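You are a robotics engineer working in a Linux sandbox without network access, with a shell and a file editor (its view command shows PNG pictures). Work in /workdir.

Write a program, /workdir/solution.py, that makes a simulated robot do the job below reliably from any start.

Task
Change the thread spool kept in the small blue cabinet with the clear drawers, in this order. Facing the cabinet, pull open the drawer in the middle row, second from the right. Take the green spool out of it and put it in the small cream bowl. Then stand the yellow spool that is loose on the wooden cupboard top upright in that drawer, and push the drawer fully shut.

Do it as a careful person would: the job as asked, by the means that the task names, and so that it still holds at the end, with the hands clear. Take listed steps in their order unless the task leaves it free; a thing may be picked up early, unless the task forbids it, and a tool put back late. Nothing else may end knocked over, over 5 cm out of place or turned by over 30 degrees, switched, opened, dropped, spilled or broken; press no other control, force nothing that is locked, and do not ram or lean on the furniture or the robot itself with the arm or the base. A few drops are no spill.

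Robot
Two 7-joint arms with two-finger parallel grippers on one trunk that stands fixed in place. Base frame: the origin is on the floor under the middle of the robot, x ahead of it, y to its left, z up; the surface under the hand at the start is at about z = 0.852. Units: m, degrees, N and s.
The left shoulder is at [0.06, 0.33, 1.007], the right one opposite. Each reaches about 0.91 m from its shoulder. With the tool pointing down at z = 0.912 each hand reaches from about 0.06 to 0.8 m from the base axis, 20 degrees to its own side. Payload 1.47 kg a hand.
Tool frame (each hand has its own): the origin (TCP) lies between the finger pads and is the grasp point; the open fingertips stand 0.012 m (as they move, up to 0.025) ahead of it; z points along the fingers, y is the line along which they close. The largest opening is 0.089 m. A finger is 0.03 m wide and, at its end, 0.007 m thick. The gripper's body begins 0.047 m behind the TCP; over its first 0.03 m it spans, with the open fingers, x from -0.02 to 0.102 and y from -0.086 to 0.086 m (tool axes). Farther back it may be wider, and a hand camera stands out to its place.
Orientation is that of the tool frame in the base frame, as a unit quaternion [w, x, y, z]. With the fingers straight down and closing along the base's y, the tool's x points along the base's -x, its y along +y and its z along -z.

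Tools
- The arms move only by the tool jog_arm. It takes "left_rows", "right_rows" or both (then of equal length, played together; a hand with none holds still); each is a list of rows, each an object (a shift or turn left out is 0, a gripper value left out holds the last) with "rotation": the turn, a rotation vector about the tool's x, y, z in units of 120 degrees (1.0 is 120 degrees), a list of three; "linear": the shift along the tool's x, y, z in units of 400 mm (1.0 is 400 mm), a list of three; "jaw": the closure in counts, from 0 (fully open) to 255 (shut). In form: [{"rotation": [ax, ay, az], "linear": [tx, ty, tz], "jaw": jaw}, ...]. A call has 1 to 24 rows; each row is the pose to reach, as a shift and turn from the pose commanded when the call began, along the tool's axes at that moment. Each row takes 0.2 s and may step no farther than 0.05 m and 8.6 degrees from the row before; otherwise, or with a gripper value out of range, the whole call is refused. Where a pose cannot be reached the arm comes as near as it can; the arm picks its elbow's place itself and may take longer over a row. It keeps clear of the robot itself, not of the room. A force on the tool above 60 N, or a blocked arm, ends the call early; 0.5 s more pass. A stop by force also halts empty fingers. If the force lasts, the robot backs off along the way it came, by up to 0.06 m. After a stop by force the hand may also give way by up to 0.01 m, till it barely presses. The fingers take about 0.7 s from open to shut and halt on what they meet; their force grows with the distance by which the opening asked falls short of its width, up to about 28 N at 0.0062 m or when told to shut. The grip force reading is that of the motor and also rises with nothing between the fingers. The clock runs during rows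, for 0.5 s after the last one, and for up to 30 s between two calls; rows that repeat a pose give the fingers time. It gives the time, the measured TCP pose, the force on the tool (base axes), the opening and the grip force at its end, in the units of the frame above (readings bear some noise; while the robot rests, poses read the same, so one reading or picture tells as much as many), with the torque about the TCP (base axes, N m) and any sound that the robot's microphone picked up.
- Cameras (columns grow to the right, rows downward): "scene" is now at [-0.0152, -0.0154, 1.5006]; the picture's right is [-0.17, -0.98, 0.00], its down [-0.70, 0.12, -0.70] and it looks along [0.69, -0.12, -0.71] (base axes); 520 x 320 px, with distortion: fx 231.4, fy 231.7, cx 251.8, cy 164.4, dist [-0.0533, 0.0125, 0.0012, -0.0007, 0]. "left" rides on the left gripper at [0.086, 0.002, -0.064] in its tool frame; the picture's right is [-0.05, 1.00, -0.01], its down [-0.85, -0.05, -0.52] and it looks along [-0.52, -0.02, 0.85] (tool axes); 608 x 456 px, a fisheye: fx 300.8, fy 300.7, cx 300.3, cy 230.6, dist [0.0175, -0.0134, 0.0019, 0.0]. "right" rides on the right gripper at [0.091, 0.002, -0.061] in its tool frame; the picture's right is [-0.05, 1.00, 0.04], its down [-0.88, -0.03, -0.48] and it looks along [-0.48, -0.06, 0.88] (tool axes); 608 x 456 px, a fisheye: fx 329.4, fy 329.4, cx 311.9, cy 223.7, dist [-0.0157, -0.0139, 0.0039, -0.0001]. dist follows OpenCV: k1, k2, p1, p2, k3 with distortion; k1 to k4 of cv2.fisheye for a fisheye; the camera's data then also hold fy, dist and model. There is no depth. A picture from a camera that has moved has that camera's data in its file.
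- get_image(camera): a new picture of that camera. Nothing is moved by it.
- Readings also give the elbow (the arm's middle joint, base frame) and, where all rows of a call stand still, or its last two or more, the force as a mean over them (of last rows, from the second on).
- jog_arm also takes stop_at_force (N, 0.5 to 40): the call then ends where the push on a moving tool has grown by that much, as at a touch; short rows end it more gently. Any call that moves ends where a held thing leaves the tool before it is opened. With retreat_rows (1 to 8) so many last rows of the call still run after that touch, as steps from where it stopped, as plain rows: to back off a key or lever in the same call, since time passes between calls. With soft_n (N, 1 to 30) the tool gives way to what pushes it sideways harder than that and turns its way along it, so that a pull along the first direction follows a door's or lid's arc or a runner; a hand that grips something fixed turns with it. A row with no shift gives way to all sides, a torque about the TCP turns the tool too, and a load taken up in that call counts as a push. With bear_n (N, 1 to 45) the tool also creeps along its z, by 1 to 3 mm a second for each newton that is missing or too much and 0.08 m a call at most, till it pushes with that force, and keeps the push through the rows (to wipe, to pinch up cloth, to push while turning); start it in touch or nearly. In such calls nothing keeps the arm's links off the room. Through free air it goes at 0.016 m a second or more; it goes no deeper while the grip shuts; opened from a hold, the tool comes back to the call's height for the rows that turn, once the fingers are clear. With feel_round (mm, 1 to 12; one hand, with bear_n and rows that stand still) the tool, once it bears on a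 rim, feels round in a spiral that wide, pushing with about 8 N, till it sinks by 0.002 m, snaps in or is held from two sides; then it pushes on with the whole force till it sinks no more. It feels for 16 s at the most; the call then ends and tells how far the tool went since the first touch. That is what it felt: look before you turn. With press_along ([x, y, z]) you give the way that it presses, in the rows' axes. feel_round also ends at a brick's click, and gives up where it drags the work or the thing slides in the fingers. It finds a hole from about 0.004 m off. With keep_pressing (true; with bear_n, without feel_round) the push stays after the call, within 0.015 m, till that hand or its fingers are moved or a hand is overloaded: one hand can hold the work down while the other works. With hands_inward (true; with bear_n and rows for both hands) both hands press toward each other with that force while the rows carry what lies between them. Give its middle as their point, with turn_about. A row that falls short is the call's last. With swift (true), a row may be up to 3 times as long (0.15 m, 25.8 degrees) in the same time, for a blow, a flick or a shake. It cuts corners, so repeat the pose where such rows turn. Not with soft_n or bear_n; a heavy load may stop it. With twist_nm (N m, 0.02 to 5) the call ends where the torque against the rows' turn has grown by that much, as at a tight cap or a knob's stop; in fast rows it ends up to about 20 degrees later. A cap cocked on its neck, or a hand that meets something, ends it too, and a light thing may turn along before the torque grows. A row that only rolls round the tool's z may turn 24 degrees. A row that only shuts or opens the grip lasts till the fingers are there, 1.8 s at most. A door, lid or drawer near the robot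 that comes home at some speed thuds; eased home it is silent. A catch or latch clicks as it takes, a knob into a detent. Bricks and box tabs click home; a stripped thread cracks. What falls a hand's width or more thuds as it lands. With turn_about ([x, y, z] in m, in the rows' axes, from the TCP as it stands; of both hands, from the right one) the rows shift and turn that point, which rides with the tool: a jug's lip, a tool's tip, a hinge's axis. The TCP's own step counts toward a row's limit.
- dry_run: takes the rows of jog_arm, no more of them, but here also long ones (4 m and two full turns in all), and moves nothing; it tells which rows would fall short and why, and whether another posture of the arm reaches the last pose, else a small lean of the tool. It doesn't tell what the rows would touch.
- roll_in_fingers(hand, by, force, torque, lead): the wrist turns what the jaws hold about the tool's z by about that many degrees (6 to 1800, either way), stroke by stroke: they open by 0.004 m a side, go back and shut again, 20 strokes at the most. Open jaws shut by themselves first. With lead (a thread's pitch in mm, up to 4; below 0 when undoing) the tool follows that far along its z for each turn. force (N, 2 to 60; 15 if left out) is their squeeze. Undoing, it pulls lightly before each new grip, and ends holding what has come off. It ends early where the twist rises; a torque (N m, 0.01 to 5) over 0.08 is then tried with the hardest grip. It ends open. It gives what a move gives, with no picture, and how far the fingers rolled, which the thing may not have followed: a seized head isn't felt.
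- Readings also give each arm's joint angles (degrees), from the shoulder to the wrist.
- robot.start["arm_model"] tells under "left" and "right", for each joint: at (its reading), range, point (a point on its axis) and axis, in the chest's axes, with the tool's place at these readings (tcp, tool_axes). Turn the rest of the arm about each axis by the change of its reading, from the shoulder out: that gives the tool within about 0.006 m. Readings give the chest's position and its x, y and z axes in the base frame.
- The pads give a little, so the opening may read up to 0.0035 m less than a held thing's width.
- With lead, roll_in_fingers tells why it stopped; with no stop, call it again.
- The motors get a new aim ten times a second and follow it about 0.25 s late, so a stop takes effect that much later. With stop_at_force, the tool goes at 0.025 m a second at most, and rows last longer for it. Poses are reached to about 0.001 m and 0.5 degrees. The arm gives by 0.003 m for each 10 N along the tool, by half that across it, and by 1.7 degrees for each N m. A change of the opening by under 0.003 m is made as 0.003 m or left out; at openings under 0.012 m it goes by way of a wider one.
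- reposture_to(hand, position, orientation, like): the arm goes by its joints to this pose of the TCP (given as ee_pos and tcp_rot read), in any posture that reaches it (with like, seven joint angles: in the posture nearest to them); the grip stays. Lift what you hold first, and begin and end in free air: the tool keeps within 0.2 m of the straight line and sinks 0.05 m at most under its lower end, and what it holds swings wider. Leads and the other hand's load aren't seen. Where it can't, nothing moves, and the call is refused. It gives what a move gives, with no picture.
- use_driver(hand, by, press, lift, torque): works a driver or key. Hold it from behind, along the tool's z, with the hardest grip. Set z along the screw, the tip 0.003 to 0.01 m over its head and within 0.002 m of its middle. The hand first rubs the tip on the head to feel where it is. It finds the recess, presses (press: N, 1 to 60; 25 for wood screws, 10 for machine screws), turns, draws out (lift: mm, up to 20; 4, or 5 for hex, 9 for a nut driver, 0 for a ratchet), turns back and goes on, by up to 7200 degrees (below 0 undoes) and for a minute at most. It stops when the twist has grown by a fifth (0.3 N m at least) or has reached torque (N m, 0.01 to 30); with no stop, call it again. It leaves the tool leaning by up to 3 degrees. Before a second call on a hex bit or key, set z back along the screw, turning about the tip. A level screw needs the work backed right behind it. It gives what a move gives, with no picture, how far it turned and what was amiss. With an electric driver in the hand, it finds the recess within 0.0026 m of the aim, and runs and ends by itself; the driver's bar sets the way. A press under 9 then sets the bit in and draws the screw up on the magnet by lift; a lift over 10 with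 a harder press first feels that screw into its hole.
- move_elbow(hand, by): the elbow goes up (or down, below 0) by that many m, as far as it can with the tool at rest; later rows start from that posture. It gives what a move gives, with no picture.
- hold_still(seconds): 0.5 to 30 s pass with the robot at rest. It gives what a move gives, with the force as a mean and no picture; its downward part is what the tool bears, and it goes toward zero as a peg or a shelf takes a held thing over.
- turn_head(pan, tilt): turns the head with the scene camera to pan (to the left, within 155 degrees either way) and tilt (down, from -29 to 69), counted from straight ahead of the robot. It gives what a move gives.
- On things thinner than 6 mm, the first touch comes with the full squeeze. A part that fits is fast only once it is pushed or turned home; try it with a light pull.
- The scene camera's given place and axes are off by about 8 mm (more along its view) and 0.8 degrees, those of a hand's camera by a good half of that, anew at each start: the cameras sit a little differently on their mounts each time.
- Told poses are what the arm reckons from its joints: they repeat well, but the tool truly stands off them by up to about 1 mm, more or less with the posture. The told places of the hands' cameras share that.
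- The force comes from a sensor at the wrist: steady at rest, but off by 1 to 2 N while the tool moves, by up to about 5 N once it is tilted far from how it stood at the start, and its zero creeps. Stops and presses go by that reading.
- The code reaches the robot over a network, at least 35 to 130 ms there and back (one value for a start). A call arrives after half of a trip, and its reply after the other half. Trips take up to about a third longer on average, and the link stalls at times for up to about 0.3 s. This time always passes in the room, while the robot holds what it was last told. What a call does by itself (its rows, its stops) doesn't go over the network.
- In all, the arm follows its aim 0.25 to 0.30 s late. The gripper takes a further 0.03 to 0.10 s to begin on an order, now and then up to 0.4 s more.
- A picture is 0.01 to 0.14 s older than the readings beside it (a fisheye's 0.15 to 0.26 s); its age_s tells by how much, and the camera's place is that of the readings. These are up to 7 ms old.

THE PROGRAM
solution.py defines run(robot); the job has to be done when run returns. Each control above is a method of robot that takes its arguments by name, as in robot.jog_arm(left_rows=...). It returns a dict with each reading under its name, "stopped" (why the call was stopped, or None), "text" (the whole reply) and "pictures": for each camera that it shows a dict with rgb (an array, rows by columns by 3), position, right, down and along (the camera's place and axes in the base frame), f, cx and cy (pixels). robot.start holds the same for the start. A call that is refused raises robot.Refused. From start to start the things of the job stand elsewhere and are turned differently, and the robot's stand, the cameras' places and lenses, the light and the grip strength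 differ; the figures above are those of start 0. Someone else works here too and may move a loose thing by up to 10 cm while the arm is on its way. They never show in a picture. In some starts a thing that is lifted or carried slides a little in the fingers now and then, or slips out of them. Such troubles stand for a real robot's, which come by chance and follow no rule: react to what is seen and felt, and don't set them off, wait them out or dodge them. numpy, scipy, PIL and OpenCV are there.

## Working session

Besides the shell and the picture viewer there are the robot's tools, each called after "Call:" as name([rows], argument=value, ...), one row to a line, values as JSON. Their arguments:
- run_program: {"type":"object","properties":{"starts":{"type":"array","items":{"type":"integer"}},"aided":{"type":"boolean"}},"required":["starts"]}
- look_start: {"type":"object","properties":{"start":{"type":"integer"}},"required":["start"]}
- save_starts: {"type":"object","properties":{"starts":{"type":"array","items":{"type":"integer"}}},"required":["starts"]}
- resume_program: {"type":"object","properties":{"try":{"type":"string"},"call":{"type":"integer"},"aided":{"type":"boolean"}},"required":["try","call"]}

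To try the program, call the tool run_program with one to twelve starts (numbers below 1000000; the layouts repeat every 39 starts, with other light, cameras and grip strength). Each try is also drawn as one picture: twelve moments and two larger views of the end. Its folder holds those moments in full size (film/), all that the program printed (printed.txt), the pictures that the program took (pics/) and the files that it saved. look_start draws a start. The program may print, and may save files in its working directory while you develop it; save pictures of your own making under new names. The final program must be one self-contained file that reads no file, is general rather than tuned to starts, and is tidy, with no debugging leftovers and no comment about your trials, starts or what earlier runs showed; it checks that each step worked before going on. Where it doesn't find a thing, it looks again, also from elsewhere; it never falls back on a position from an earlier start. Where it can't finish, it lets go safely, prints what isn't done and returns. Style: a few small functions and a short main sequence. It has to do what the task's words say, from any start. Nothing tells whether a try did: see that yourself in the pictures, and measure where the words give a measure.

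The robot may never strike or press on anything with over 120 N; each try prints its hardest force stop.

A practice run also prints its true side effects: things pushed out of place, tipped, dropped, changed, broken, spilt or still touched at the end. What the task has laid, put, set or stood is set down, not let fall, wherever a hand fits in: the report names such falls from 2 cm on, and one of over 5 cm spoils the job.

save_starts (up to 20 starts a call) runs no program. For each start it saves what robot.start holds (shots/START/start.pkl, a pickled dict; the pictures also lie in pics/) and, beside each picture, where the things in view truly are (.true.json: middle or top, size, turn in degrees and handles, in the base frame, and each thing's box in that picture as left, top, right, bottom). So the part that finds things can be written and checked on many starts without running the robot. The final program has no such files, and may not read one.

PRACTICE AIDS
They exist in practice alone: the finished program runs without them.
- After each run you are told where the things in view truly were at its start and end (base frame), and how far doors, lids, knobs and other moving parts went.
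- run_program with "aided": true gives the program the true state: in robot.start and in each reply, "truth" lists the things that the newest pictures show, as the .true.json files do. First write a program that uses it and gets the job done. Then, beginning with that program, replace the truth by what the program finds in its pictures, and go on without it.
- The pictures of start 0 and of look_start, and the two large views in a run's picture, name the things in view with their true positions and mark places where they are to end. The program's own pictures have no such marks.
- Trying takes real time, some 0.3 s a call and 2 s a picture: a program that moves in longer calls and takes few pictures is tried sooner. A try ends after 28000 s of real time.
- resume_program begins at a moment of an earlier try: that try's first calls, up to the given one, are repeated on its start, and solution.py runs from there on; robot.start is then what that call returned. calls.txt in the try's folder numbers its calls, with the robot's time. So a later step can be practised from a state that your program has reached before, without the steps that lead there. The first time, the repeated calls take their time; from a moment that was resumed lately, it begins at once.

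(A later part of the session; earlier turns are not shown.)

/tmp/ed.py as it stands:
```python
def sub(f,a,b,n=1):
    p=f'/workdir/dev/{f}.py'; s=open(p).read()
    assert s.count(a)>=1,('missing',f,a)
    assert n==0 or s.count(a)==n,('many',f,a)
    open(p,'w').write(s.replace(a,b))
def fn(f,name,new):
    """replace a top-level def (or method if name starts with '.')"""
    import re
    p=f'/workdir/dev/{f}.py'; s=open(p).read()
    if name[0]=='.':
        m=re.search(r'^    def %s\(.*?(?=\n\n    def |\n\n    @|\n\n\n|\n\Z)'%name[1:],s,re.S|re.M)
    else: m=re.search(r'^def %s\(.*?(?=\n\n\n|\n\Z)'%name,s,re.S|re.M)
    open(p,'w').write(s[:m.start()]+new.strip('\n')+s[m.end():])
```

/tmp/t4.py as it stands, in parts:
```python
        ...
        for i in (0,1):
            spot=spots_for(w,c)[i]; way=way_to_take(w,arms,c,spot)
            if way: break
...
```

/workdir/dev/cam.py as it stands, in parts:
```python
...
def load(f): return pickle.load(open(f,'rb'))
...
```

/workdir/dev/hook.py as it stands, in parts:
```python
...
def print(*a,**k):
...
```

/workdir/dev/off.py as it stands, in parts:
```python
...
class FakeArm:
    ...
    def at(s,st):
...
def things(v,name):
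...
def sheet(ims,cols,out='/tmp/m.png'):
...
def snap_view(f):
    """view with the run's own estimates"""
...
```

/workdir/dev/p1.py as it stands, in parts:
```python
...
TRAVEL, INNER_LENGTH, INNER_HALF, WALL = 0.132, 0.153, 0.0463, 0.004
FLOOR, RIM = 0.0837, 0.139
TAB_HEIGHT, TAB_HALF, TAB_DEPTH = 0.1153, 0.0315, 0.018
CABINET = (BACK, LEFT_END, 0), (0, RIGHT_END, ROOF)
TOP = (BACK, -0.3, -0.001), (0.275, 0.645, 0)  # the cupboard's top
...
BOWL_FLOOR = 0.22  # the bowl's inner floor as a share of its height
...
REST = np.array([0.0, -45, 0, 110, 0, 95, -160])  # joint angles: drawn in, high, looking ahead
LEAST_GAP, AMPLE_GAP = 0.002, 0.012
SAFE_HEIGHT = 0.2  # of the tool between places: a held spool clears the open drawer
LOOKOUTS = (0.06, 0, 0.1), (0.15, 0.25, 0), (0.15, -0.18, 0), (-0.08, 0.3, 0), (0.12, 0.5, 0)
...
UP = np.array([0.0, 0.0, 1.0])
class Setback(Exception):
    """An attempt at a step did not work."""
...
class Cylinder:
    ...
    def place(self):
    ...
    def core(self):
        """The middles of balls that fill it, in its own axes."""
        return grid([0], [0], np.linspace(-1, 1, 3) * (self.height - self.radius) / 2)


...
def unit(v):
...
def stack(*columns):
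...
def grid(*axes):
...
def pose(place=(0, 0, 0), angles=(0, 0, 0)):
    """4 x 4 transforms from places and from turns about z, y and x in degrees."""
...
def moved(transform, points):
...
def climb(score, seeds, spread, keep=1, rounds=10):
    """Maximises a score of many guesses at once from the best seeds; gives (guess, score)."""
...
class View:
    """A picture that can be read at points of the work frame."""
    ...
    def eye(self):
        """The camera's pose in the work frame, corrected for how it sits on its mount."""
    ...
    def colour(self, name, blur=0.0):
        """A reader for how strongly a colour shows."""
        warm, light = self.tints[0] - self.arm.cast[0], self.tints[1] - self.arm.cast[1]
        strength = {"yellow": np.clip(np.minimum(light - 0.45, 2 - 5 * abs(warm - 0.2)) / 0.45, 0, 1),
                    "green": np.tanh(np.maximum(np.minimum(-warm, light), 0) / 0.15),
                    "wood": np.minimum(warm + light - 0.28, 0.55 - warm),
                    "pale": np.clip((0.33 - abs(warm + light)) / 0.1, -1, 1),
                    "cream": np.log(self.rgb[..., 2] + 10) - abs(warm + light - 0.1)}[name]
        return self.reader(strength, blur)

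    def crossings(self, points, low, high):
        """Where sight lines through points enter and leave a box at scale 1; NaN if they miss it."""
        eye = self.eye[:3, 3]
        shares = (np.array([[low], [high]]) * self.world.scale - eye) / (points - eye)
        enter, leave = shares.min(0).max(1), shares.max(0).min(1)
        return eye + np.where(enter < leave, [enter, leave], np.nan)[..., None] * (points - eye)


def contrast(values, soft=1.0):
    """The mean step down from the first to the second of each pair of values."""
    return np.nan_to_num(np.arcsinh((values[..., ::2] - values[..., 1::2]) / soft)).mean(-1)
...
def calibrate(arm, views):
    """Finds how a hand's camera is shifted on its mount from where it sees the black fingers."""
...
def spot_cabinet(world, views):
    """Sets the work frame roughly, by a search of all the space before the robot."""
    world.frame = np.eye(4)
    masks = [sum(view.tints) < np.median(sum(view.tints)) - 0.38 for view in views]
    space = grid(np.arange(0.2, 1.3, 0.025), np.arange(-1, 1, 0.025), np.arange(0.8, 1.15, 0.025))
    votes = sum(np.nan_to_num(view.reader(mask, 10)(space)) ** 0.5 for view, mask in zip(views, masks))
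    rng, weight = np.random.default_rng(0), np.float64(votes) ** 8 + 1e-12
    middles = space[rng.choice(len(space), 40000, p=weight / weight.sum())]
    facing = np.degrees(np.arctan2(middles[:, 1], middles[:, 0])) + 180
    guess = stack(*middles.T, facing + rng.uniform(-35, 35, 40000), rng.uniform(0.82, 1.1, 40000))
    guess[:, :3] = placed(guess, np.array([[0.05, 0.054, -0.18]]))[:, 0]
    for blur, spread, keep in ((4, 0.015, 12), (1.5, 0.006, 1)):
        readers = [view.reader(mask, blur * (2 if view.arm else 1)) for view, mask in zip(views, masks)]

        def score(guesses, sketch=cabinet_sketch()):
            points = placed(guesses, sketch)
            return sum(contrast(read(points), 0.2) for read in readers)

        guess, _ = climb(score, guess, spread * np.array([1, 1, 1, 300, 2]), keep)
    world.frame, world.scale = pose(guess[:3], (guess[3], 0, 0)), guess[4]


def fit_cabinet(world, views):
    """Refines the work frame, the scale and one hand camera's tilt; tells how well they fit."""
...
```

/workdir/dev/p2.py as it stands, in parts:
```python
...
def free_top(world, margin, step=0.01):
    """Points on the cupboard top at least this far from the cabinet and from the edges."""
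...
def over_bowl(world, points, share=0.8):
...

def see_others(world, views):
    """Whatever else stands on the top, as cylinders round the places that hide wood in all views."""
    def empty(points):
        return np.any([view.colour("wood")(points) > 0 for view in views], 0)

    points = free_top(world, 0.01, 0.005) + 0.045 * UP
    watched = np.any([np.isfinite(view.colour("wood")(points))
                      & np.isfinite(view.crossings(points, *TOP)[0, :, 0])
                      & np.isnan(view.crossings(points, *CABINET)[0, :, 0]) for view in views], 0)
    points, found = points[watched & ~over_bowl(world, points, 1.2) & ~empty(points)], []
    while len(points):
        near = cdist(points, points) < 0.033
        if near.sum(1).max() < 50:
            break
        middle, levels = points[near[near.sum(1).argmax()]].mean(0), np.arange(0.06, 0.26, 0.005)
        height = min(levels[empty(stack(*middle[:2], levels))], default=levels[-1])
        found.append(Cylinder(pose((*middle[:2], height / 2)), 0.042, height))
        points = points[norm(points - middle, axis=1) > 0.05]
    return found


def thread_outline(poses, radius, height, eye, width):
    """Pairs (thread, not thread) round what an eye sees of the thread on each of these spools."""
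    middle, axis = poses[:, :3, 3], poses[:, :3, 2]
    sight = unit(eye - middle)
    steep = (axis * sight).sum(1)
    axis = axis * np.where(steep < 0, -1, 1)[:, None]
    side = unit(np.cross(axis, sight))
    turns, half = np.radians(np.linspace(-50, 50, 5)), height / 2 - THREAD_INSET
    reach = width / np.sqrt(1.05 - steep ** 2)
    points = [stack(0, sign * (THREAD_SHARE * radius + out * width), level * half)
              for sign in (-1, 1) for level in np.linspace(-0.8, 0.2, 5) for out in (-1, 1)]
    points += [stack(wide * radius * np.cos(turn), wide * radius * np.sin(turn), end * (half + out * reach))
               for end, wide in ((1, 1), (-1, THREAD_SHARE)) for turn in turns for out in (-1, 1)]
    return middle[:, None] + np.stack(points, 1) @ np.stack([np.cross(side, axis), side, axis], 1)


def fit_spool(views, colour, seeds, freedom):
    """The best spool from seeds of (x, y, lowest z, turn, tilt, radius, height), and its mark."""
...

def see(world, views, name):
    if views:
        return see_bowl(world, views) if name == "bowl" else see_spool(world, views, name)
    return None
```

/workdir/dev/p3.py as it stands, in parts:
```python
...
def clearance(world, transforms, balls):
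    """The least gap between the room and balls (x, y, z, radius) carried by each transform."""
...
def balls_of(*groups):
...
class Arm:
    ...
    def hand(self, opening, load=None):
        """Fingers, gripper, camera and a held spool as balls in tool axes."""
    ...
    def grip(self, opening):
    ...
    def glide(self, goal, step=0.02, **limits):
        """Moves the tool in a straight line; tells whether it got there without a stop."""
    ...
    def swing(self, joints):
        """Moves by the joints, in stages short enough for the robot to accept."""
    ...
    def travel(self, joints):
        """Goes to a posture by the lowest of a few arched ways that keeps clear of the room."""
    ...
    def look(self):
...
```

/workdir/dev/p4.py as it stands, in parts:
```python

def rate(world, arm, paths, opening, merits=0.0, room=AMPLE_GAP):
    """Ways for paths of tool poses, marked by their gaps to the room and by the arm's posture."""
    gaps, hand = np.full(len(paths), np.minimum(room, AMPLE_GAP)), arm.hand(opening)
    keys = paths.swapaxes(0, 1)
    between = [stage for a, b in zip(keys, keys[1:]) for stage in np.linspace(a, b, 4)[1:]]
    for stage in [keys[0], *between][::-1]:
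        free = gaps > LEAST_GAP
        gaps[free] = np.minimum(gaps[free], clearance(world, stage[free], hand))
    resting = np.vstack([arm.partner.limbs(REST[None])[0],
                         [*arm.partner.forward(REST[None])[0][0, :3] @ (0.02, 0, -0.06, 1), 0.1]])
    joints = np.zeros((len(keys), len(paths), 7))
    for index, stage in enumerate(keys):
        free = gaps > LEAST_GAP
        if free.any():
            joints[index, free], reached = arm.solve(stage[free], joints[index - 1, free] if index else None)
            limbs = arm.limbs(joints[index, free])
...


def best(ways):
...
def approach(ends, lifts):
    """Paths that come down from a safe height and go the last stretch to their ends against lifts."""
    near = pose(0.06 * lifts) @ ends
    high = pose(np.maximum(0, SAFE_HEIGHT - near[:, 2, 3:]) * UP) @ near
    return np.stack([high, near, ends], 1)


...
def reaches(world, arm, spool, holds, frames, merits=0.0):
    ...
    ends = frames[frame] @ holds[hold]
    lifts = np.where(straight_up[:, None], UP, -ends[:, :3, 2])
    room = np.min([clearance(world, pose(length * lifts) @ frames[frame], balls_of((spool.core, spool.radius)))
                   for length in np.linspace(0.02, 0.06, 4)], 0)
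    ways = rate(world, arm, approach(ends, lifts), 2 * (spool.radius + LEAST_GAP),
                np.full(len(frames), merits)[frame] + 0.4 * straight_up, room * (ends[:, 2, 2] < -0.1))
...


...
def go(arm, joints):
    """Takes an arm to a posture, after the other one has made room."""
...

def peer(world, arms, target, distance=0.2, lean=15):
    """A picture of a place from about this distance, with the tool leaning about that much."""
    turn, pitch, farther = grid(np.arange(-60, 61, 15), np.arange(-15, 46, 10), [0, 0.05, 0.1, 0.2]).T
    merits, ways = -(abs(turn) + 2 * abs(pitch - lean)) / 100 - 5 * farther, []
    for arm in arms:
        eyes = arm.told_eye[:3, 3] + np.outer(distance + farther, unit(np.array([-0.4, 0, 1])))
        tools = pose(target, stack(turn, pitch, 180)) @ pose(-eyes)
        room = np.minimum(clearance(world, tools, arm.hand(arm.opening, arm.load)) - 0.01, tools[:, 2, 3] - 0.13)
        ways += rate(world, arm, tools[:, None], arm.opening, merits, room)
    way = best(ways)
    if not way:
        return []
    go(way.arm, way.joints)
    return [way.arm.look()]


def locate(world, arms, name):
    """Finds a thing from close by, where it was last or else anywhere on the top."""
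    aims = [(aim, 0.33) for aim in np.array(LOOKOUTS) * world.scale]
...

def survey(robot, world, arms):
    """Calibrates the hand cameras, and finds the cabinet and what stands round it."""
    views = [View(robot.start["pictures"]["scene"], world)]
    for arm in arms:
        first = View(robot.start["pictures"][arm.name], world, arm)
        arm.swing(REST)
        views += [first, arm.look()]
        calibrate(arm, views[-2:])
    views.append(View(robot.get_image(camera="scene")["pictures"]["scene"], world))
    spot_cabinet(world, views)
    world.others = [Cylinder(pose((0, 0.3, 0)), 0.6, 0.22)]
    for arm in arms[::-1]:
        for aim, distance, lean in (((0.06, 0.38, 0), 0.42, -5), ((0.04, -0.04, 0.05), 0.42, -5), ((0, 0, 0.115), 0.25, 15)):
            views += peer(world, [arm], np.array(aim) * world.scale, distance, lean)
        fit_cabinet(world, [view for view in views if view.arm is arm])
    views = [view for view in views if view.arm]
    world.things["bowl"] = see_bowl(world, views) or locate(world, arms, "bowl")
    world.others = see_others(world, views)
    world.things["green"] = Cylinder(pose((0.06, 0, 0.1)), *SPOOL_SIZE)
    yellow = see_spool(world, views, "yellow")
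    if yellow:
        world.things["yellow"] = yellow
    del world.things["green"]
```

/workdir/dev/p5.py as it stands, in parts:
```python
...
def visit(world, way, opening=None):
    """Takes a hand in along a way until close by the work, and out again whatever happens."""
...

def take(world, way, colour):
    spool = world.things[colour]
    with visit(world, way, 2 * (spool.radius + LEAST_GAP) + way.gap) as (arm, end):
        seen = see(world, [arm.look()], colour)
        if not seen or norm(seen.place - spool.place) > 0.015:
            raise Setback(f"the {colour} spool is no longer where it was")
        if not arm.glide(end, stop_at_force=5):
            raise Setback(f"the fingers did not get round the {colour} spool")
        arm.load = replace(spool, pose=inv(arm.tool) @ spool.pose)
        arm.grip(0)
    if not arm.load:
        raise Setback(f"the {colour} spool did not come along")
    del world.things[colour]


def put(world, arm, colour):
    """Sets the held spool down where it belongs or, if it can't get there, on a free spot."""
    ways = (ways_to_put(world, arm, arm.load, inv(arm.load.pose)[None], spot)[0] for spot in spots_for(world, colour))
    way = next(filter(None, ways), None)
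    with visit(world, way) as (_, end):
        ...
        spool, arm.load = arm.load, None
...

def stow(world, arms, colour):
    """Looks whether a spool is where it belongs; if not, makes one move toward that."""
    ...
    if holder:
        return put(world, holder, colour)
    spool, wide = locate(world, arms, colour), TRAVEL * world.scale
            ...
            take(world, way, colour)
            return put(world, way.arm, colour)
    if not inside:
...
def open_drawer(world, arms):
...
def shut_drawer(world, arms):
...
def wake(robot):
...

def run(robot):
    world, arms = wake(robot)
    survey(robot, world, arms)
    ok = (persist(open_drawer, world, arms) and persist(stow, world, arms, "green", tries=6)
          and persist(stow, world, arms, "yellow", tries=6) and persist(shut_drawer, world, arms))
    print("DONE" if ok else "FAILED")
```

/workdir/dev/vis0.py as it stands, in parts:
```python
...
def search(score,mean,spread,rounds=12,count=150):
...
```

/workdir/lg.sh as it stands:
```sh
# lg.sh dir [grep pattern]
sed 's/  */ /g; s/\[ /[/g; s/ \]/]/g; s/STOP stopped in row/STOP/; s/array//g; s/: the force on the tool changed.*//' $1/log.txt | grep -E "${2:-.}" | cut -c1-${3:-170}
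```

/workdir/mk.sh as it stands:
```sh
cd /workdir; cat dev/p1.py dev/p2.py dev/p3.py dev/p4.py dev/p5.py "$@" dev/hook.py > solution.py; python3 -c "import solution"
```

View /tmp/m.png

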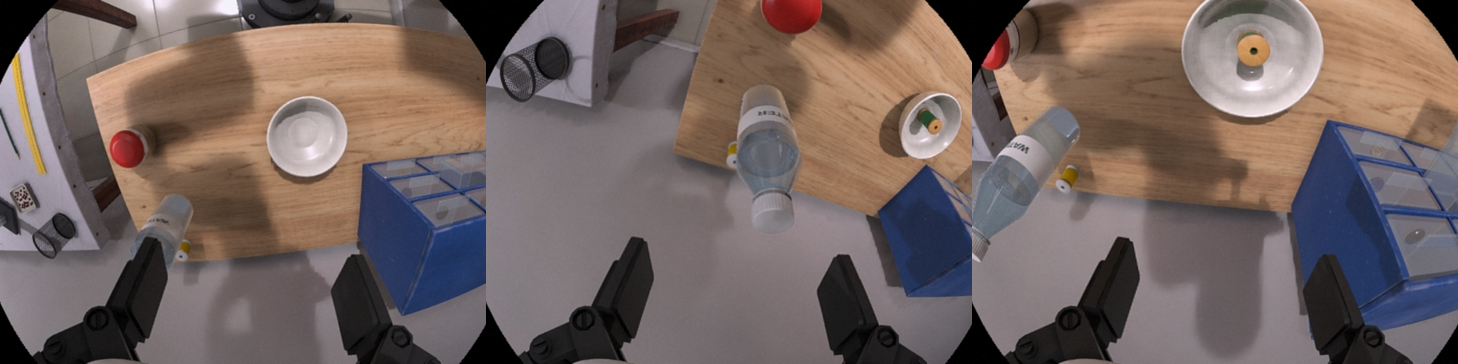

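```bash
cd /workdir && cat > /tmp/e2.py <<'E'
exec(open('/tmp/ed.py').read())
sub('p1','''                    "wood": np.minimum(warm + light - 0.28, 0.55 - warm),''','''                    "clutter": 0.5 - 0.5 * np.tanh(10 * np.minimum(warm + light - 0.28, 0.55 - warm)),''')
sub('p1','''(points - eye)


def contrast''','''(points - eye)

    def meets(self, points, box):
        return np.isfinite(self.crossings(points, *box)[0, :, 0])


def contrast''')
s=open('/workdir/dev/p2.py').read()
a,b=s.index('def see_others'),s.index('def thread_outline')
s=s[:a]+s[b:]
s=s.replace('def see(world','''def see_others(world, views):
    """Whatever else stands on the top, as cylinders at the places that hide the wood in all views."""
    readers = [view.colour("clutter") for view in views]

    def filled(points):
        return ~np.any([read(points) < 0.5 for read in readers], 0)

    points = free_top(world, 0.01, 0.005) + 0.045 * UP
    points, screen, found = points[~over_bowl(world, points, 1.2) & filled(points)], CABINET, []
    watched = np.array([np.isfinite(read(points)) & view.meets(points, TOP) for view, read in zip(views, readers)])
    while True:
        watched &= [~view.meets(points, screen) for view in views]
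        left = points[watched.any(0)]
        near = cdist(left, left) < 0.033
        if near.sum(1).max(initial=0) < 50:
            return found
        middle = left[near[near.sum(1).argmax()]].mean(0)
        foot, _ = fit_spool(views, "clutter", stack(*middle[:2], [0], 0, 0, 0.035, 0.05), (1, 1, 0, 0, 0, 0.5, 0))
        levels = np.arange(0.06, 0.24, 0.005)
        height = levels[np.cumsum(filled(stack(*foot.place[:2], levels)) - 0.4).argmax()] + 0.005
        found.append(Cylinder(pose((*foot.place[:2], height / 2)), foot.radius, height))
        screen = (middle + [(-0.04, -0.04, -0.045), (0.04, 0.04, height - 0.045)]) / world.scale


def see(world''')
open('/workdir/dev/p2.py','w').write(s)
E
python3 /tmp/e2.py; cat >> dev/off.py <<'E'
def survey_views(d):
    n=None
    for l in open(d+'/log.txt'):
        m=re.search(r'SNAP (\d+)',l)
        if m: n=int(m[1])
        if l.startswith('# others'): break
    F=sorted(glob.glob(d+'/snap*.pkl')); ref=pickle.load(open(F[n+1],'rb')); w=snap_view(F[n+1]).world; V=[]
    st=pickle.load(open(d+'/start.pkl','rb'))
    for p in [dict(pic=st['pictures'][c],cam=c,st=st) for c in('left','right')]+[pickle.load(open(f,'rb')) for f in F[:n+1]]:
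        if p['cam']=='scene': continue
        a=FakeArm(w,p['cam']).at(p['st']); m=ref['arms'][p['cam']]; a.mount,a.cast=m['mount'],m['cast']
        V.append(View(p['pic'],w,a)); V[-1].st=p['st']
    return w,V
E
cat > /tmp/o1.py <<'E'
exec(open('/workdir/dev/off.py').read())
np.set_printoptions(precision=0)
for d in sys.argv[1:]:
    try: w,V=survey_views(d)
    except Exception as e: continue
    T={t['name']:t for v in V for n in('water bottle cap','drying timer') for t in things(v,n)}
    o=see_others(w,V)
    print(d,*[np.r_[c.place[:2],c.radius,c.height]*1000 for c in o],'| true',*[np.r_[t['at'],t['size'][0]/2]*1000 for t in T.values()])
E
python3 /tmp/o1.py runs/008* runs/009* | sed 's/  */ /g'
```

```text
runs/008_start0 [-38. 534. 38. 240.] [ 99. 485. 39. 70.] | true [106. 474. 20. 33.] [-43. 539. 210. 17.]
runs/008_start14 [-37. 518. 34. 240.] [ 37. 390. 36. 65.] | true [ 51. 359. 20. 32.] [-40. 523. 191. 16.]
runs/009_start16 [-37. 529. 38. 240.] [ 93. 607. 37. 240.] | true [-41. 538. 212. 18.] [107. 569. 18. 33.]
runs/009_start2 [-40. 543. 37. 240.] [105. 235. 33. 85.] | true [107. 233. 18. 34.] [-42. 546. 203. 16.]
runs/009_start33 [-35. 479. 32. 240.] [ 94. 246. 31. 75.] | true [-38. 480. 168. 14.] [ 95. 244. 15. 30.]
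runs/009_start35 [-37. 523. 37. 240.] [ 98. 476. 35. 75.] | true [-42. 527. 209. 17.] [104. 474. 18. 32.]
```

```bash
cd /workdir && cat > /tmp/o2.py <<'E'
exec(open('/workdir/dev/off.py').read())
ims=[]
for d in sys.argv[1:]:
    try: w,V=survey_views(d)
    except Exception as e: continue
    T={t['name']:t for v in V for n in('water bottle cap','drying timer') for t in things(v,n)}
    xs,ys=np.arange(-.2,.3,.002),np.arange(.15,.7,.002)
    for z in (0.01,0.035):
        P=grid(xs,ys,[z]); R=np.array([v.colour('clutter')(P) for v in V])
        n=(R<.5).sum(0); watched=np.any([np.isfinite(r)&v.meets(P,TOP)&~v.meets(P,CABINET) for r,v in zip(R,V)],0)
        im=np.zeros((len(P),3),np.uint8); im[:]=np.uint8(np.clip(200-60*n,0,255))[:,None]; im[n==0]=(255,255,0); im[~watched]//=2
        im=im.reshape(len(xs),len(ys),3).copy()
        for t in T.values(): cv2.circle(im,(int((t['at'][1]-.15)/.002),int((t['at'][0]+.2)/.002)),16,(255,0,0),1)
        ims.append(im)
sheet(ims,4)
E
python3 /tmp/o2.py runs/008* runs/009*
```

```text
(no output)
```

View /tmp/m.png

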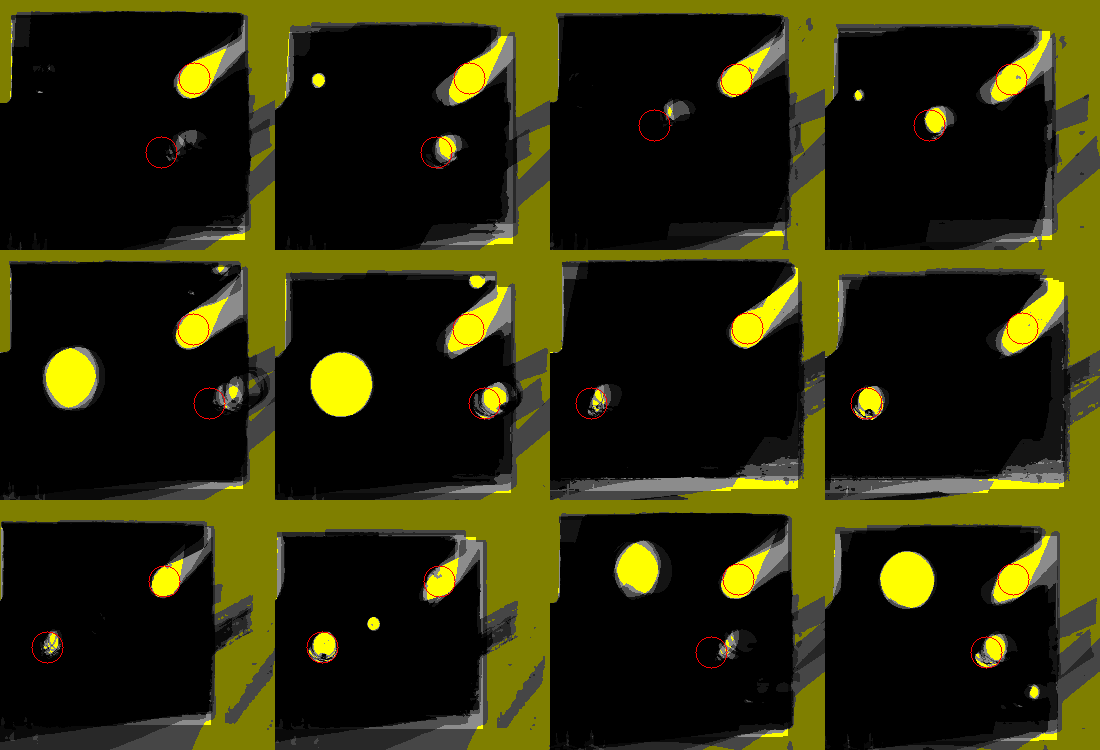

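```bash
cd /workdir && cat > /tmp/e3.py <<'E'
exec(open('/tmp/ed.py').read())
sub('p1','''"clutter": 0.5 - 0.5 * np.tanh(10 * np.minimum(warm + light - 0.28, 0.55 - warm)),''','''"wood": np.minimum(warm + light - 0.28, 0.55 - warm),''')
fn('p2','see_others','''
def see_others(world, views):
    """Whatever else stands on the top, as cylinders at the places that hide the wood in all views."""
    readers = [view.colour("wood") for view in views]

    def filled(points):
        return ~np.any([read(points) > 0 for read in readers], 0)

    points, levels = free_top(world, 0.01, 0.005) + 0.045 * UP, np.arange(0.06, 0.24, 0.005)
    points, screen, found = points[~over_bowl(world, points, 1.2) & filled(points)], CABINET, []
    watched = np.array([np.isfinite(read(points)) & view.meets(points, TOP) for view, read in zip(views, readers)])
    while True:
        watched &= [~view.meets(points, screen) for view in views]
        left = points[watched.any(0)]
        near = cdist(left, left) < 0.04
        if near.sum(1).max(initial=0) < 50:
            return found
        x, y, _ = left[near[near.sum(1).argmax()]].mean(0)
        height = levels[np.cumsum(filled(stack(x, y, levels)) - 0.4).argmax()] + 0.005
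        found.append(Cylinder(pose((x, y, height / 2)), 0.04, height))
        screen = np.array([(x - 0.04, y - 0.04, 0), (x + 0.04, y + 0.04, height)]) / world.scale
''')
sub('p1',"* (self.height - self.radius) / 2)","* (self.height / 2 - 0.65 * self.radius))")
sub('p4','''def rate(''','''def stages(paths):
    """The poses all along each of these paths, from the end back to the start."""
    keys = paths.swapaxes(0, 1)[::-1]
    return [keys[0], *(stage for a, b in zip(keys, keys[1:]) for stage in np.linspace(a, b, 6)[1:])]


def rate(''')
sub('p4','''    keys = paths.swapaxes(0, 1)
    between = [stage for a, b in zip(keys, keys[1:]) for stage in np.linspace(a, b, 4)[1:]]
    for stage in [keys[0], *between][::-1]:
''','''    for stage in stages(paths):
''')
sub('p4','''    joints = np.zeros((len(keys), len(paths), 7))
    for index, stage in enumerate(keys):''','''    joints = np.zeros((paths.shape[1], len(paths), 7))
    for index, stage in enumerate(paths.swapaxes(0, 1)):''')
sub('p4',"high = pose(np.maximum(0, SAFE_HEIGHT - near[:, 2, 3:]) * UP) @ near","high = pose(stack(0.03, 0, np.maximum(0.04, SAFE_HEIGHT - near[:, 2, 3]))) @ near")
sub('p4','''    lifts = np.where(straight_up[:, None], UP, -ends[:, :3, 2])
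    room = np.min([clearance(world, pose(length * lifts) @ frames[frame], balls_of((spool.core, spool.radius)))
                   for length in np.linspace(0.02, 0.06, 4)], 0)
    ways = rate(world, arm, approach(ends, lifts), ''','''    paths = approach(ends, np.where(straight_up[:, None], UP, -ends[:, :3, 2]))
    room = np.min([clearance(world, stage, balls_of((spool.core, spool.radius)))
                   for stage in stages(paths @ inv(holds)[hold, None])[2:]], 0)
    ways = rate(world, arm, paths, ''')
fn('p4','peer','''
def peer(world, arms, target, distance=0.2, lean=15):
    """A free view of a place from about this distance, with the tool leaning about that much."""
    turn, pitch, farther = grid(np.arange(-90, 91, 15), np.arange(-15, 46, 10), [0, 0.05, 0.1, 0.2]).T
    merits, ways = -(abs(turn) + 2 * abs(pitch - lean)) / 100 - 5 * farther, []
    sights = np.outer(distance + farther, unit(np.array([-0.4, 0, 1])))
    aims = pose(target, stack(turn, pitch, 180))
    free = clearance(world, aims, stack(*np.linspace(-0.07 * unit(sights), -sights, 10).T, 0)) > 0.012
    for arm in arms:
        tools = aims @ pose(-arm.told_eye[:3, 3] - sights)
        room = np.minimum(clearance(world, tools, arm.hand(arm.opening, arm.load)) - 0.01, tools[:, 2, 3] - 0.13)
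        ways += rate(world, arm, tools[:, None], arm.opening, merits + 2 * free, room)
    way = best(ways)
    if not way:
        return []
    go(way.arm, way.joints)
    return [way.arm.look()]
''')
fn('p4','survey','''
def survey(robot, world, arms):
    """Calibrates the hand cameras, and finds the cabinet and what stands round it."""
    views = [View(robot.get_image(camera="scene")["pictures"]["scene"], world)]
    for arm in arms:
        views.append(arm.look())
        arm.swing(REST)
        views.append(arm.look())
        calibrate(arm, views[-2:])
    for pan in (0, 40, -40):
        robot.turn_head(pan=pan, tilt=45)
        views.append(View(robot.get_image(camera="scene")["pictures"]["scene"], world))
        if spot_cabinet(world, views) > 0.0:
            break
    else:
        raise Setback("the cabinet is not to be seen")
    world.things, world.others = {}, [Cylinder(pose((0, 0.3, 0)), 0.6, 0.22)]  # all of the top, till it is known
    for arm, sides in zip(arms[::-1], ((0.62, 0.25), (-0.05,))):
        for y in sides:
            views += peer(world, [arm], world.scale * np.array([0.05, y, 0]), 0.42, -5)
        views += peer(world, [arm], world.scale * TAB_HEIGHT * UP, 0.25)
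        if fit_cabinet(world, [view for view in views if view.arm is arm]) < 0.45:
            raise Setback("the cabinet's drawers are not made out")
    views = [view for view in views if view.arm]
    if not (note(world, views, "bowl") or locate(world, arms, "bowl")):
        raise Setback("the bowl is not to be seen")
    world.others = see_others(world, views)
    note(world, views, "yellow")
    return True
''')
fn('p4','locate','''
def note(world, views, name):
    """Looks for a thing in these views, and remembers where it is."""
    thing = see(world, views, name)
    if thing:
        world.things[name] = thing
    return thing


def locate(world, arms, name):
    """Finds a thing from close by, where it was last or else anywhere on the top."""
    aims = [(aim, 0.33) for aim in np.array(LOOKOUTS) * world.scale]
    if name in world.things:
        aims = [(world.things[name].place, distance) for distance in (0.2, 0.33)] + aims
    for aim, distance in aims:
        thing = note(world, peer(world, arms, aim, distance), name)
        if thing and (distance > 0.2 or norm(thing.place - aim) > 0.04):
            thing = note(world, peer(world, arms, thing.place), name)
        if thing:
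            return thing
    return None
''')
sub('p1',"        guess, _ = climb(score, guess, spread * np.array([1, 1, 1, 300, 2]), keep)\n    world.frame, world.scale = pose(guess[:3], (guess[3], 0, 0)), guess[4]\n","        guess, fit = climb(score, guess, spread * np.array([1, 1, 1, 300, 2]), keep)\n    world.frame, world.scale = pose(guess[:3], (guess[3], 0, 0)), guess[4]\n    return fit\n")
fn('p5','take','''
def take(world, way, colour):
    """Picks a spool up, after a last look whether it is still there."""
    spool = world.things[colour]
    with visit(world, way, 2 * (spool.radius + LEAST_GAP) + way.gap) as (arm, end):
        view = arm.look()
        end_on = abs(unit(view.eye[:3, 3] - spool.place) @ spool.pose[:3, 2]) > 0.9
        seen = spool if end_on else see(world, [view], colour)
        if not seen or norm(seen.place - spool.place) > 0.01:
            raise Setback(f"the {colour} spool is no longer where it was")
        aside = np.clip((seen.place - spool.place) @ end[:3, 1], -way.gap / 2, way.gap / 2)
        if not arm.glide(end @ pose((0, aside, 0)), stop_at_force=5):
            raise Setback(f"the fingers did not get round the {colour} spool")
        arm.load = replace(spool, pose=inv(end) @ spool.pose)
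        arm.grip(0)
    if not arm.load:
        raise Setback(f"the {colour} spool did not come along")
    del world.things[colour]
''')
fn('p5','run','''
def run(robot):
    world, arms = wake(robot)
    steps = {"find the cabinet and the bowl": lambda: survey(robot, world, arms),
             "open the drawer": lambda: open_drawer(world, arms),
             "put the green spool in the bowl": lambda: stow(world, arms, "green"),
             "stand the yellow spool in the drawer": lambda: stow(world, arms, "yellow"),
             "shut the drawer": lambda: shut_drawer(world, arms)}
    undone = list(itertools.dropwhile(lambda name: persist(steps[name]), steps))
    persist(lambda: withdraw(world, arms))
    print("Not done: " + "; ".join(undone) if undone else "The spool is changed and the drawer is shut.")
''')
fn('p5','persist','''
def withdraw(world, arms):
    """Sets down a spool that is still held, and takes both hands clear."""
    for arm in arms:
        if arm.load:
            put(world, arm, "held", [free_spot(world)])
        if abs(arm.joints - REST).max() > 15:
            arm.travel(REST)
    return True


def persist(step, tries=10):
    """Repeats a step until it reports that it is done."""
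    for _ in range(tries):
        try:
            if step():
                return True
        except Setback as setback:
            print(f"Trying again: {setback}")
    return False
''')
fn('p4','spots_for','''
def free_spot(world):
    """A spot on the top with room all round, within easy reach."""
    points = free_top(world, 0.05)
    room = clearance(replace(world, drawn=TRAVEL * world.scale), pose(points), balls_of((0.09 * UP, 0)))
    return points[np.argmax(room - 0.1 * norm(moved(world.frame, points)[:, :2] - (0.48, 0), axis=1))]


def spots_for(world, colour):
    """Where a spool belongs, and a spot where it can be taken anew with a better hold."""
    bowl = world.things["bowl"]
    homes = {"green": (*bowl.place[:2], BOWL_FLOOR * bowl.height),
             "yellow": (world.drawn - 0.4 * TRAVEL * world.scale, 0, FLOOR * world.scale)}
    return np.array(homes[colour]), free_spot(world)
''')
sub('p5','''def put(world, arm, colour):
    """Sets the held spool down where it belongs or, if it can't get there, on a free spot."""''','''def put(world, arm, colour, spots):
    """Sets the held spool down on the first of these spots that it can get to."""''')
sub('p5',"for spot in spots_for(world, colour))","for spot in spots)")
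sub('p5',"put(world, holder, colour)","put(world, holder, colour, spots_for(world, colour))")
sub('p5',"put(world, way.arm, colour)","put(world, way.arm, colour, spots_for(world, colour))")
E
python3 /tmp/e3.py; python3 /tmp/t4.py 0 8 16 3 7
```

```text
0 | g  l y0 p30 up gap8.8 m-13.4 d16 > l y0 p30 ax gap12.0 m-4.6 | y  r y135 p10 up gap12.0 m-12.4 d26 > r y30 p10 up gap12.0 m-4.1 3s
8 | g RELAY l y0 p0 up gap7.5 m-12.7 d26 > l y-30 p0 up gap12.0 m-4.1 | y  l y30 p40 up gap12.0 m-13.1 d14 > l y0 p40 up gap12.0 m-4.2 2s
16 | g  l y0 p20 ax gap12.0 m-12.6 d25 > l y-30 p20 up gap10.5 m-4.3 | y  r y-90 p50 ax gap3.3 m-16.5 d8 > r y0 p50 up gap6.2 m-4.9 2s
3 | g  l y0 p40 up gap6.1 m-14.3 d9 > l y15 p40 up gap12.0 m-4.2 | y  r y0 p40 ax gap12.0 m-14.1 d9 > r y0 p40 up gap12.0 m-4.2 3s
7 | g  l y30 p0 up gap3.8 m-14.1 d26 > l y60 p0 up gap9.2 m-4.4 | y  l y75 p30 up gap9.7 m-12.7 d23 > l y0 p30 up gap12.0 m-4.1 2s
```

```bash
cd /workdir && sh mk.sh && cat > brief.sh <<'E'
# brief.sh dirs...
for d in "$@"; do echo "== $d"; sh lg.sh $d '^#!|^# way|^# others|^# cab|^# drawer|REFUSED' 130 | sed "s/# way (//; s/'//g; s/ mark -[0-9.]*)//; s/(\[//; s/\]),//; s/# //; s/left,/L/; s/right,/R/" | tr '\n' '|'; echo; done
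E
```

```text
(no output)
```

Call:
run_program(starts=[16,8,1,3], aided=true)

```text
start 16: the program ran to its end; ended at 197 s after 126 calls; force stops 0; side effects: none; picture: runs/013_start16/film.png
truly, at the start (base frame, m): middle third trimmings cabinet drawer middle [0.641, 0.172, 0.938], slid to 0.0258 (shut 0.0, open 0.132); thread spool middle [0.655, 0.175, 0.944], turned -104.0 degrees; small bowl middle [0.54, -0.117, 0.863], turned -31.0 degrees; thread spool middle [0.768, -0.367, 0.86], turned 162.0 degrees; middle third trimmings cabinet drawer inside top [0.642, 0.172, 0.923], turned -85.0 degrees; button middle [0.614, 0.182, 0.996], turned 95.0 degrees; button middle [0.624, 0.075, 0.996], turned -85.0 degrees; button middle [0.605, 0.29, 0.996], turned -85.0 degrees; button middle [0.635, 0.258, 0.996], turned -34.0 degrees; top third trimmings cabinet drawer middle [0.666, 0.174, 1.009], slid to 0.0 (shut 0.0, open 0.132); top second trimmings cabinet drawer middle [0.657, 0.282, 1.009], slid to 0.0 (shut 0.0, open 0.132); top right trimmings cabinet drawer middle [0.676, 0.067, 1.009], slid to 0.0 (shut 0.0, open 0.132); button middle [0.672, 0.083, 0.996], turned -61.0 degrees; button middle [0.596, 0.397, 0.996], turned -85.0 degrees; button middle [0.626, 0.051, 0.925], turned -76.0 degrees; water bottle cap middle [0.676, -0.365, 1.052], turned -85.0 degrees
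truly, at the end (base frame, m): middle third trimmings cabinet drawer middle [0.666, 0.174, 0.938], slid to -0.0 (shut 0.0, open 0.132); thread spool middle [0.537, -0.119, 0.867], turned -135.0 degrees; small bowl middle [0.54, -0.117, 0.863], turned -31.0 degrees; thread spool middle [0.647, 0.172, 0.944], turned -106.0 degrees; button middle [0.596, 0.397, 0.996], turned -85.0 degrees; button middle [0.605, 0.29, 0.996], turned -85.0 degrees; water bottle cap middle [0.676, -0.365, 1.052], turned -85.0 degrees; top left trimmings cabinet drawer middle [0.648, 0.389, 1.009], slid to 0.0 (shut 0.0, open 0.132); button middle [0.635, 0.258, 0.996], turned -34.0 degrees; button middle [0.614, 0.182, 0.996], turned 95.0 degrees; top second trimmings cabinet drawer middle [0.657, 0.282, 1.009], slid to 0.0 (shut 0.0, open 0.132); dial middle [0.531, -0.409, 0.89], turned to 0.0 degrees (shut 0.0, open 355.0)
truly, parts that move: middle third trimmings cabinet drawer slides from 0 (shut) to 132 (open) mm: 25.8 at the start, 0 to 131.9 on the way, -0 at the end; top third trimmings cabinet drawer slides from 0 (shut) to 132 (open) mm: 0 at the start, 0 to 0 on the way, 0 at the end; top second trimmings cabinet drawer slides from 0 (shut) to 132 (open) mm: 0 at the start, 0 to 0 on the way, 0 at the end; top right trimmings cabinet drawer slides from 0 (shut) to 132 (open) mm: 0 at the start, 0 to 0 on the way, 0 at the end; top left trimmings cabinet drawer slides from 0 (shut) to 132 (open) mm: 0 at the start, 0 to 0 on the way, 0 at the end; dial turns from 0 (shut) to 355 (open) degrees: 0 at the start, 0 to 0 on the way, 0 at the end; spotlight switch rocker turns from -7 (shut) to 7 (open) degrees: 7 at the start, 7 to 7 on the way, 7 at the end; middle right trimmings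 cabinet drawer slides from 0 (shut) to 132 (open) mm: 0 at the start, 0 to 0 on the way, 0 at the end
The spool is changed and the drawer is shut.
cpu 11 calls 126

start 8: the program ran to its end; ended at 366 s after 210 calls; force stops 0; side effects: none; picture: runs/013_start8/film.png
truly, at the start (base frame, m): middle third trimmings cabinet drawer middle [0.571, 0.601, 0.924], slid to 0.0258 (shut 0.0, open 0.129); thread spool middle [0.541, 0.56, 0.93], turned 146.0 degrees; small bowl middle [0.473, 0.484, 0.851], turned 171.0 degrees; thread spool middle [0.796, 0.517, 0.849], turned 175.0 degrees; middle third trimmings cabinet drawer inside top [0.572, 0.602, 0.909], turned -45.0 degrees; button middle [0.471, 0.668, 0.981], turned -45.0 degrees; top third trimmings cabinet drawer middle [0.589, 0.619, 0.994], slid to 0.0 (shut 0.0, open 0.129); button middle [0.568, 0.64, 0.981], turned 73.0 degrees; button middle [0.643, 0.523, 0.981], turned 138.0 degrees; top second trimmings cabinet drawer middle [0.515, 0.695, 0.994], slid to 0.0 (shut 0.0, open 0.129); button middle [0.586, 0.627, 0.981], turned 153.0 degrees; button middle [0.496, 0.705, 0.981], turned -119.0 degrees; button middle [0.397, 0.744, 0.981], turned -45.0 degrees; top right trimmings cabinet drawer middle [0.663, 0.544, 0.994], slid to 0.0 (shut 0.0, open 0.129); button middle [0.531, 0.708, 0.981], turned 1.0 degrees; button middle [0.435, 0.764, 0.981], turned -5.0 degrees
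truly, at the end (base frame, m): middle third trimmings cabinet drawer middle [0.589, 0.619, 0.924], slid to -0.0 (shut 0.0, open 0.129); thread spool middle [0.471, 0.481, 0.856], turned 131.0 degrees; small bowl middle [0.473, 0.484, 0.851], turned 171.0 degrees; thread spool middle [0.568, 0.599, 0.93], turned 138.0 degrees
truly, parts that move: middle third trimmings cabinet drawer slides from 0 (shut) to 129 (open) mm: 25.8 at the start, -0 to 129.3 on the way, -0 at the end; top third trimmings cabinet drawer slides from 0 (shut) to 129 (open) mm: 0 at the start, 0 to 0 on the way, 0 at the end; top second trimmings cabinet drawer slides from 0 (shut) to 129 (open) mm: 0 at the start, 0 to 0 on the way, 0 at the end; top right trimmings cabinet drawer slides from 0 (shut) to 129 (open) mm: 0 at the start, 0 to 0 on the way, 0 at the end; dial turns from 0 (shut) to 355 (open) degrees: 0 at the start, 0 to 0 on the way, 0 at the end; middle right trimmings cabinet drawer slides from 0 (shut) to 129 (open) mm: 0 at the start, 0 to 0 on the way, 0 at the end; bottom right trimmings cabinet drawer slides from 0 (shut) to 129 (open) mm: 0 at the start, 0 to 0 on the way, 0 at the end; top left trimmings cabinet drawer slides from 0 (shut) to 129 (open) mm: 0 at the start, 0 to 0 on the way, 0 at the end
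Trying again: the green spool did not come along
The spool is changed and the drawer is shut.
cpu 37 calls 210

start 1: the program ran to its end; ended at 283 s after 208 calls; force stops 0; side effects: none; picture: runs/013_start1/film.png
truly, at the start (base frame, m): middle third trimmings cabinet drawer middle [0.615, 0.112, 0.847], slid to 0.0 (shut 0.0, open 0.117); small bowl middle [0.472, 0.297, 0.78], turned 153.0 degrees; thread spool middle [0.362, 0.044, 0.78], turned 10.0 degrees; button middle [0.599, 0.023, 0.898], turned -115.0 degrees; top right trimmings cabinet drawer middle [0.617, 0.016, 0.91], slid to 0.0 (shut 0.0, open 0.117); dial middle [0.456, -0.1, 0.804], turned to 0.0 degrees (shut 0.0, open 355.0); button middle [0.576, 0.1, 0.898], turned 112.0 degrees; button middle [0.595, 0.005, 0.835], turned -68.0 degrees; button middle [0.583, 0.038, 0.835], turned -76.0 degrees; middle right trimmings cabinet drawer middle [0.617, 0.016, 0.847], slid to 0.0 (shut 0.0, open 0.117); drying timer middle [0.456, -0.1, 0.775], turned -89.0 degrees; top third trimmings cabinet drawer middle [0.615, 0.112, 0.91], slid to 0.0 (shut 0.0, open 0.117); button middle [0.564, 0.313, 0.898], turned -89.0 degrees; button middle [0.58, 0.011, 0.771], turned -15.0 degrees; bottom right trimmings cabinet drawer middle [0.617, 0.016, 0.783], slid to 0.0 (shut 0.0, open 0.117); button middle [0.597, 0.217, 0.898], turned 35.0 degrees
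truly, at the end (base frame, m): middle third trimmings cabinet drawer middle [0.589, 0.111, 0.847], slid to 0.0257 (shut 0.0, open 0.117); thread spool middle [0.472, 0.296, 0.787], turned 125.0 degrees; small bowl middle [0.472, 0.297, 0.78], turned 153.0 degrees; thread spool middle [0.563, 0.109, 0.854], turned 28.0 degrees; water bottle cap middle [0.594, -0.367, 0.943], turned -89.0 degrees; button middle [0.564, 0.313, 0.898], turned -89.0 degrees
truly, parts that move: middle third trimmings cabinet drawer slides from 0 (shut) to 117 (open) mm: 0 at the start, 0 to 117.1 on the way, 25.7 at the end; top right trimmings cabinet drawer slides from 0 (shut) to 117 (open) mm: 0 at the start, 0 to 0 on the way, 0 at the end; dial turns from 0 (shut) to 355 (open) degrees: 0 at the start, 0 to 0 on the way, 0 at the end; middle right trimmings cabinet drawer slides from 0 (shut) to 117 (open) mm: 0 at the start, 0 to 0 on the way, 0 at the end; top third trimmings cabinet drawer slides from 0 (shut) to 117 (open) mm: 0 at the start, 0 to 0 on the way, 0 at the end; bottom right trimmings cabinet drawer slides from 0 (shut) to 117 (open) mm: 0 at the start, 0 to 0 on the way, 0 at the end; top second trimmings cabinet drawer slides from 0 (shut) to 117 (open) mm: 0 at the start, 0 to 0 on the way, 0 at the end; bottom third trimmings cabinet drawer slides from 0 (shut) to 117 (open) mm: 0 at the start, 0 to 0 on the way, 0 at the end
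Trying again: the fingers did not get round the green spool
Trying again: no arm has room to get there
Trying again: no arm has room to get there
Trying again: no arm has room to get there
Trying again: no arm has room to get there
Trying again: no arm has room to get there
Trying again: no arm has room to get there
Trying again: no arm has room to get there
Trying again: no arm has room to get there
Not done: stand the yellow spool in the drawer; shut the drawer
cpu 27 calls 208

start 3: the program ran to its end; ended at 309 s after 187 calls; force stops 0; side effects: none; picture: runs/013_start3/film.png
truly, at the start (base frame, m): middle third trimmings cabinet drawer middle [0.932, 0.015, 0.922], slid to 0.0254 (shut 0.0, open 0.128); thread spool middle [0.943, 0.023, 0.928], turned -88.0 degrees; small bowl middle [0.689, 0.031, 0.849], turned -81.0 degrees; thread spool middle [0.932, -0.293, 0.847], turned 154.0 degrees; middle third trimmings cabinet drawer inside top [0.933, 0.014, 0.907], turned -94.0 degrees
truly, at the end (base frame, m): middle third trimmings cabinet drawer middle [0.957, 0.013, 0.922], slid to -0.0 (shut 0.0, open 0.128); thread spool middle [0.686, 0.03, 0.854], turned -81.0 degrees; small bowl middle [0.689, 0.031, 0.849], turned -81.0 degrees; thread spool middle [0.933, 0.015, 0.928], turned 157.0 degrees; middle third trimmings cabinet drawer inside top [0.959, 0.013, 0.907], turned -94.0 degrees
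truly, parts that move: middle third trimmings cabinet drawer slides from 0 (shut) to 128 (open) mm: 25.4 at the start, -0 to 127.9 on the way, -0 at the end; dial turns from 0 (shut) to 355 (open) degrees: 0 at the start, 0 to 0 on the way, 0 at the end; spotlight switch rocker turns from -7 (shut) to 7 (open) degrees: 7 at the start, 7 to 7 on the way, 7 at the end; top right trimmings cabinet drawer slides from 0 (shut) to 128 (open) mm: 0 at the start, 0 to 0 on the way, 0 at the end; middle right trimmings cabinet drawer slides from 0 (shut) to 128 (open) mm: 0 at the start, 0 to 0 on the way, 0 at the end; top third trimmings cabinet drawer slides from 0 (shut) to 128 (open) mm: 0 at the start, 0 to 0 on the way, 0 at the end; bottom right trimmings cabinet drawer slides from 0 (shut) to 128 (open) mm: 0 at the start, 0 to 0 on the way, 0 at the end; bottom third trimmings cabinet drawer slides from 0 (shut) to 128 (open) mm: 0 at the start, 0 to 0 on the way, 0 at the end
Trying again: the drawer did not go all the way
Trying again: the drawer did not go all the way
Trying again: the drawer did not go all the way
Trying again: the drawer did not go all the way
Trying again: the drawer did not go all the way
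Trying again: the drawer did not go all the way
Trying again: the drawer did not go all the way
Trying again: the drawer did not go all the way
Trying again: the drawer did not go all the way
Trying again: the drawer did not go all the way
Not done: shut the drawer
cpu 14 calls 187
```

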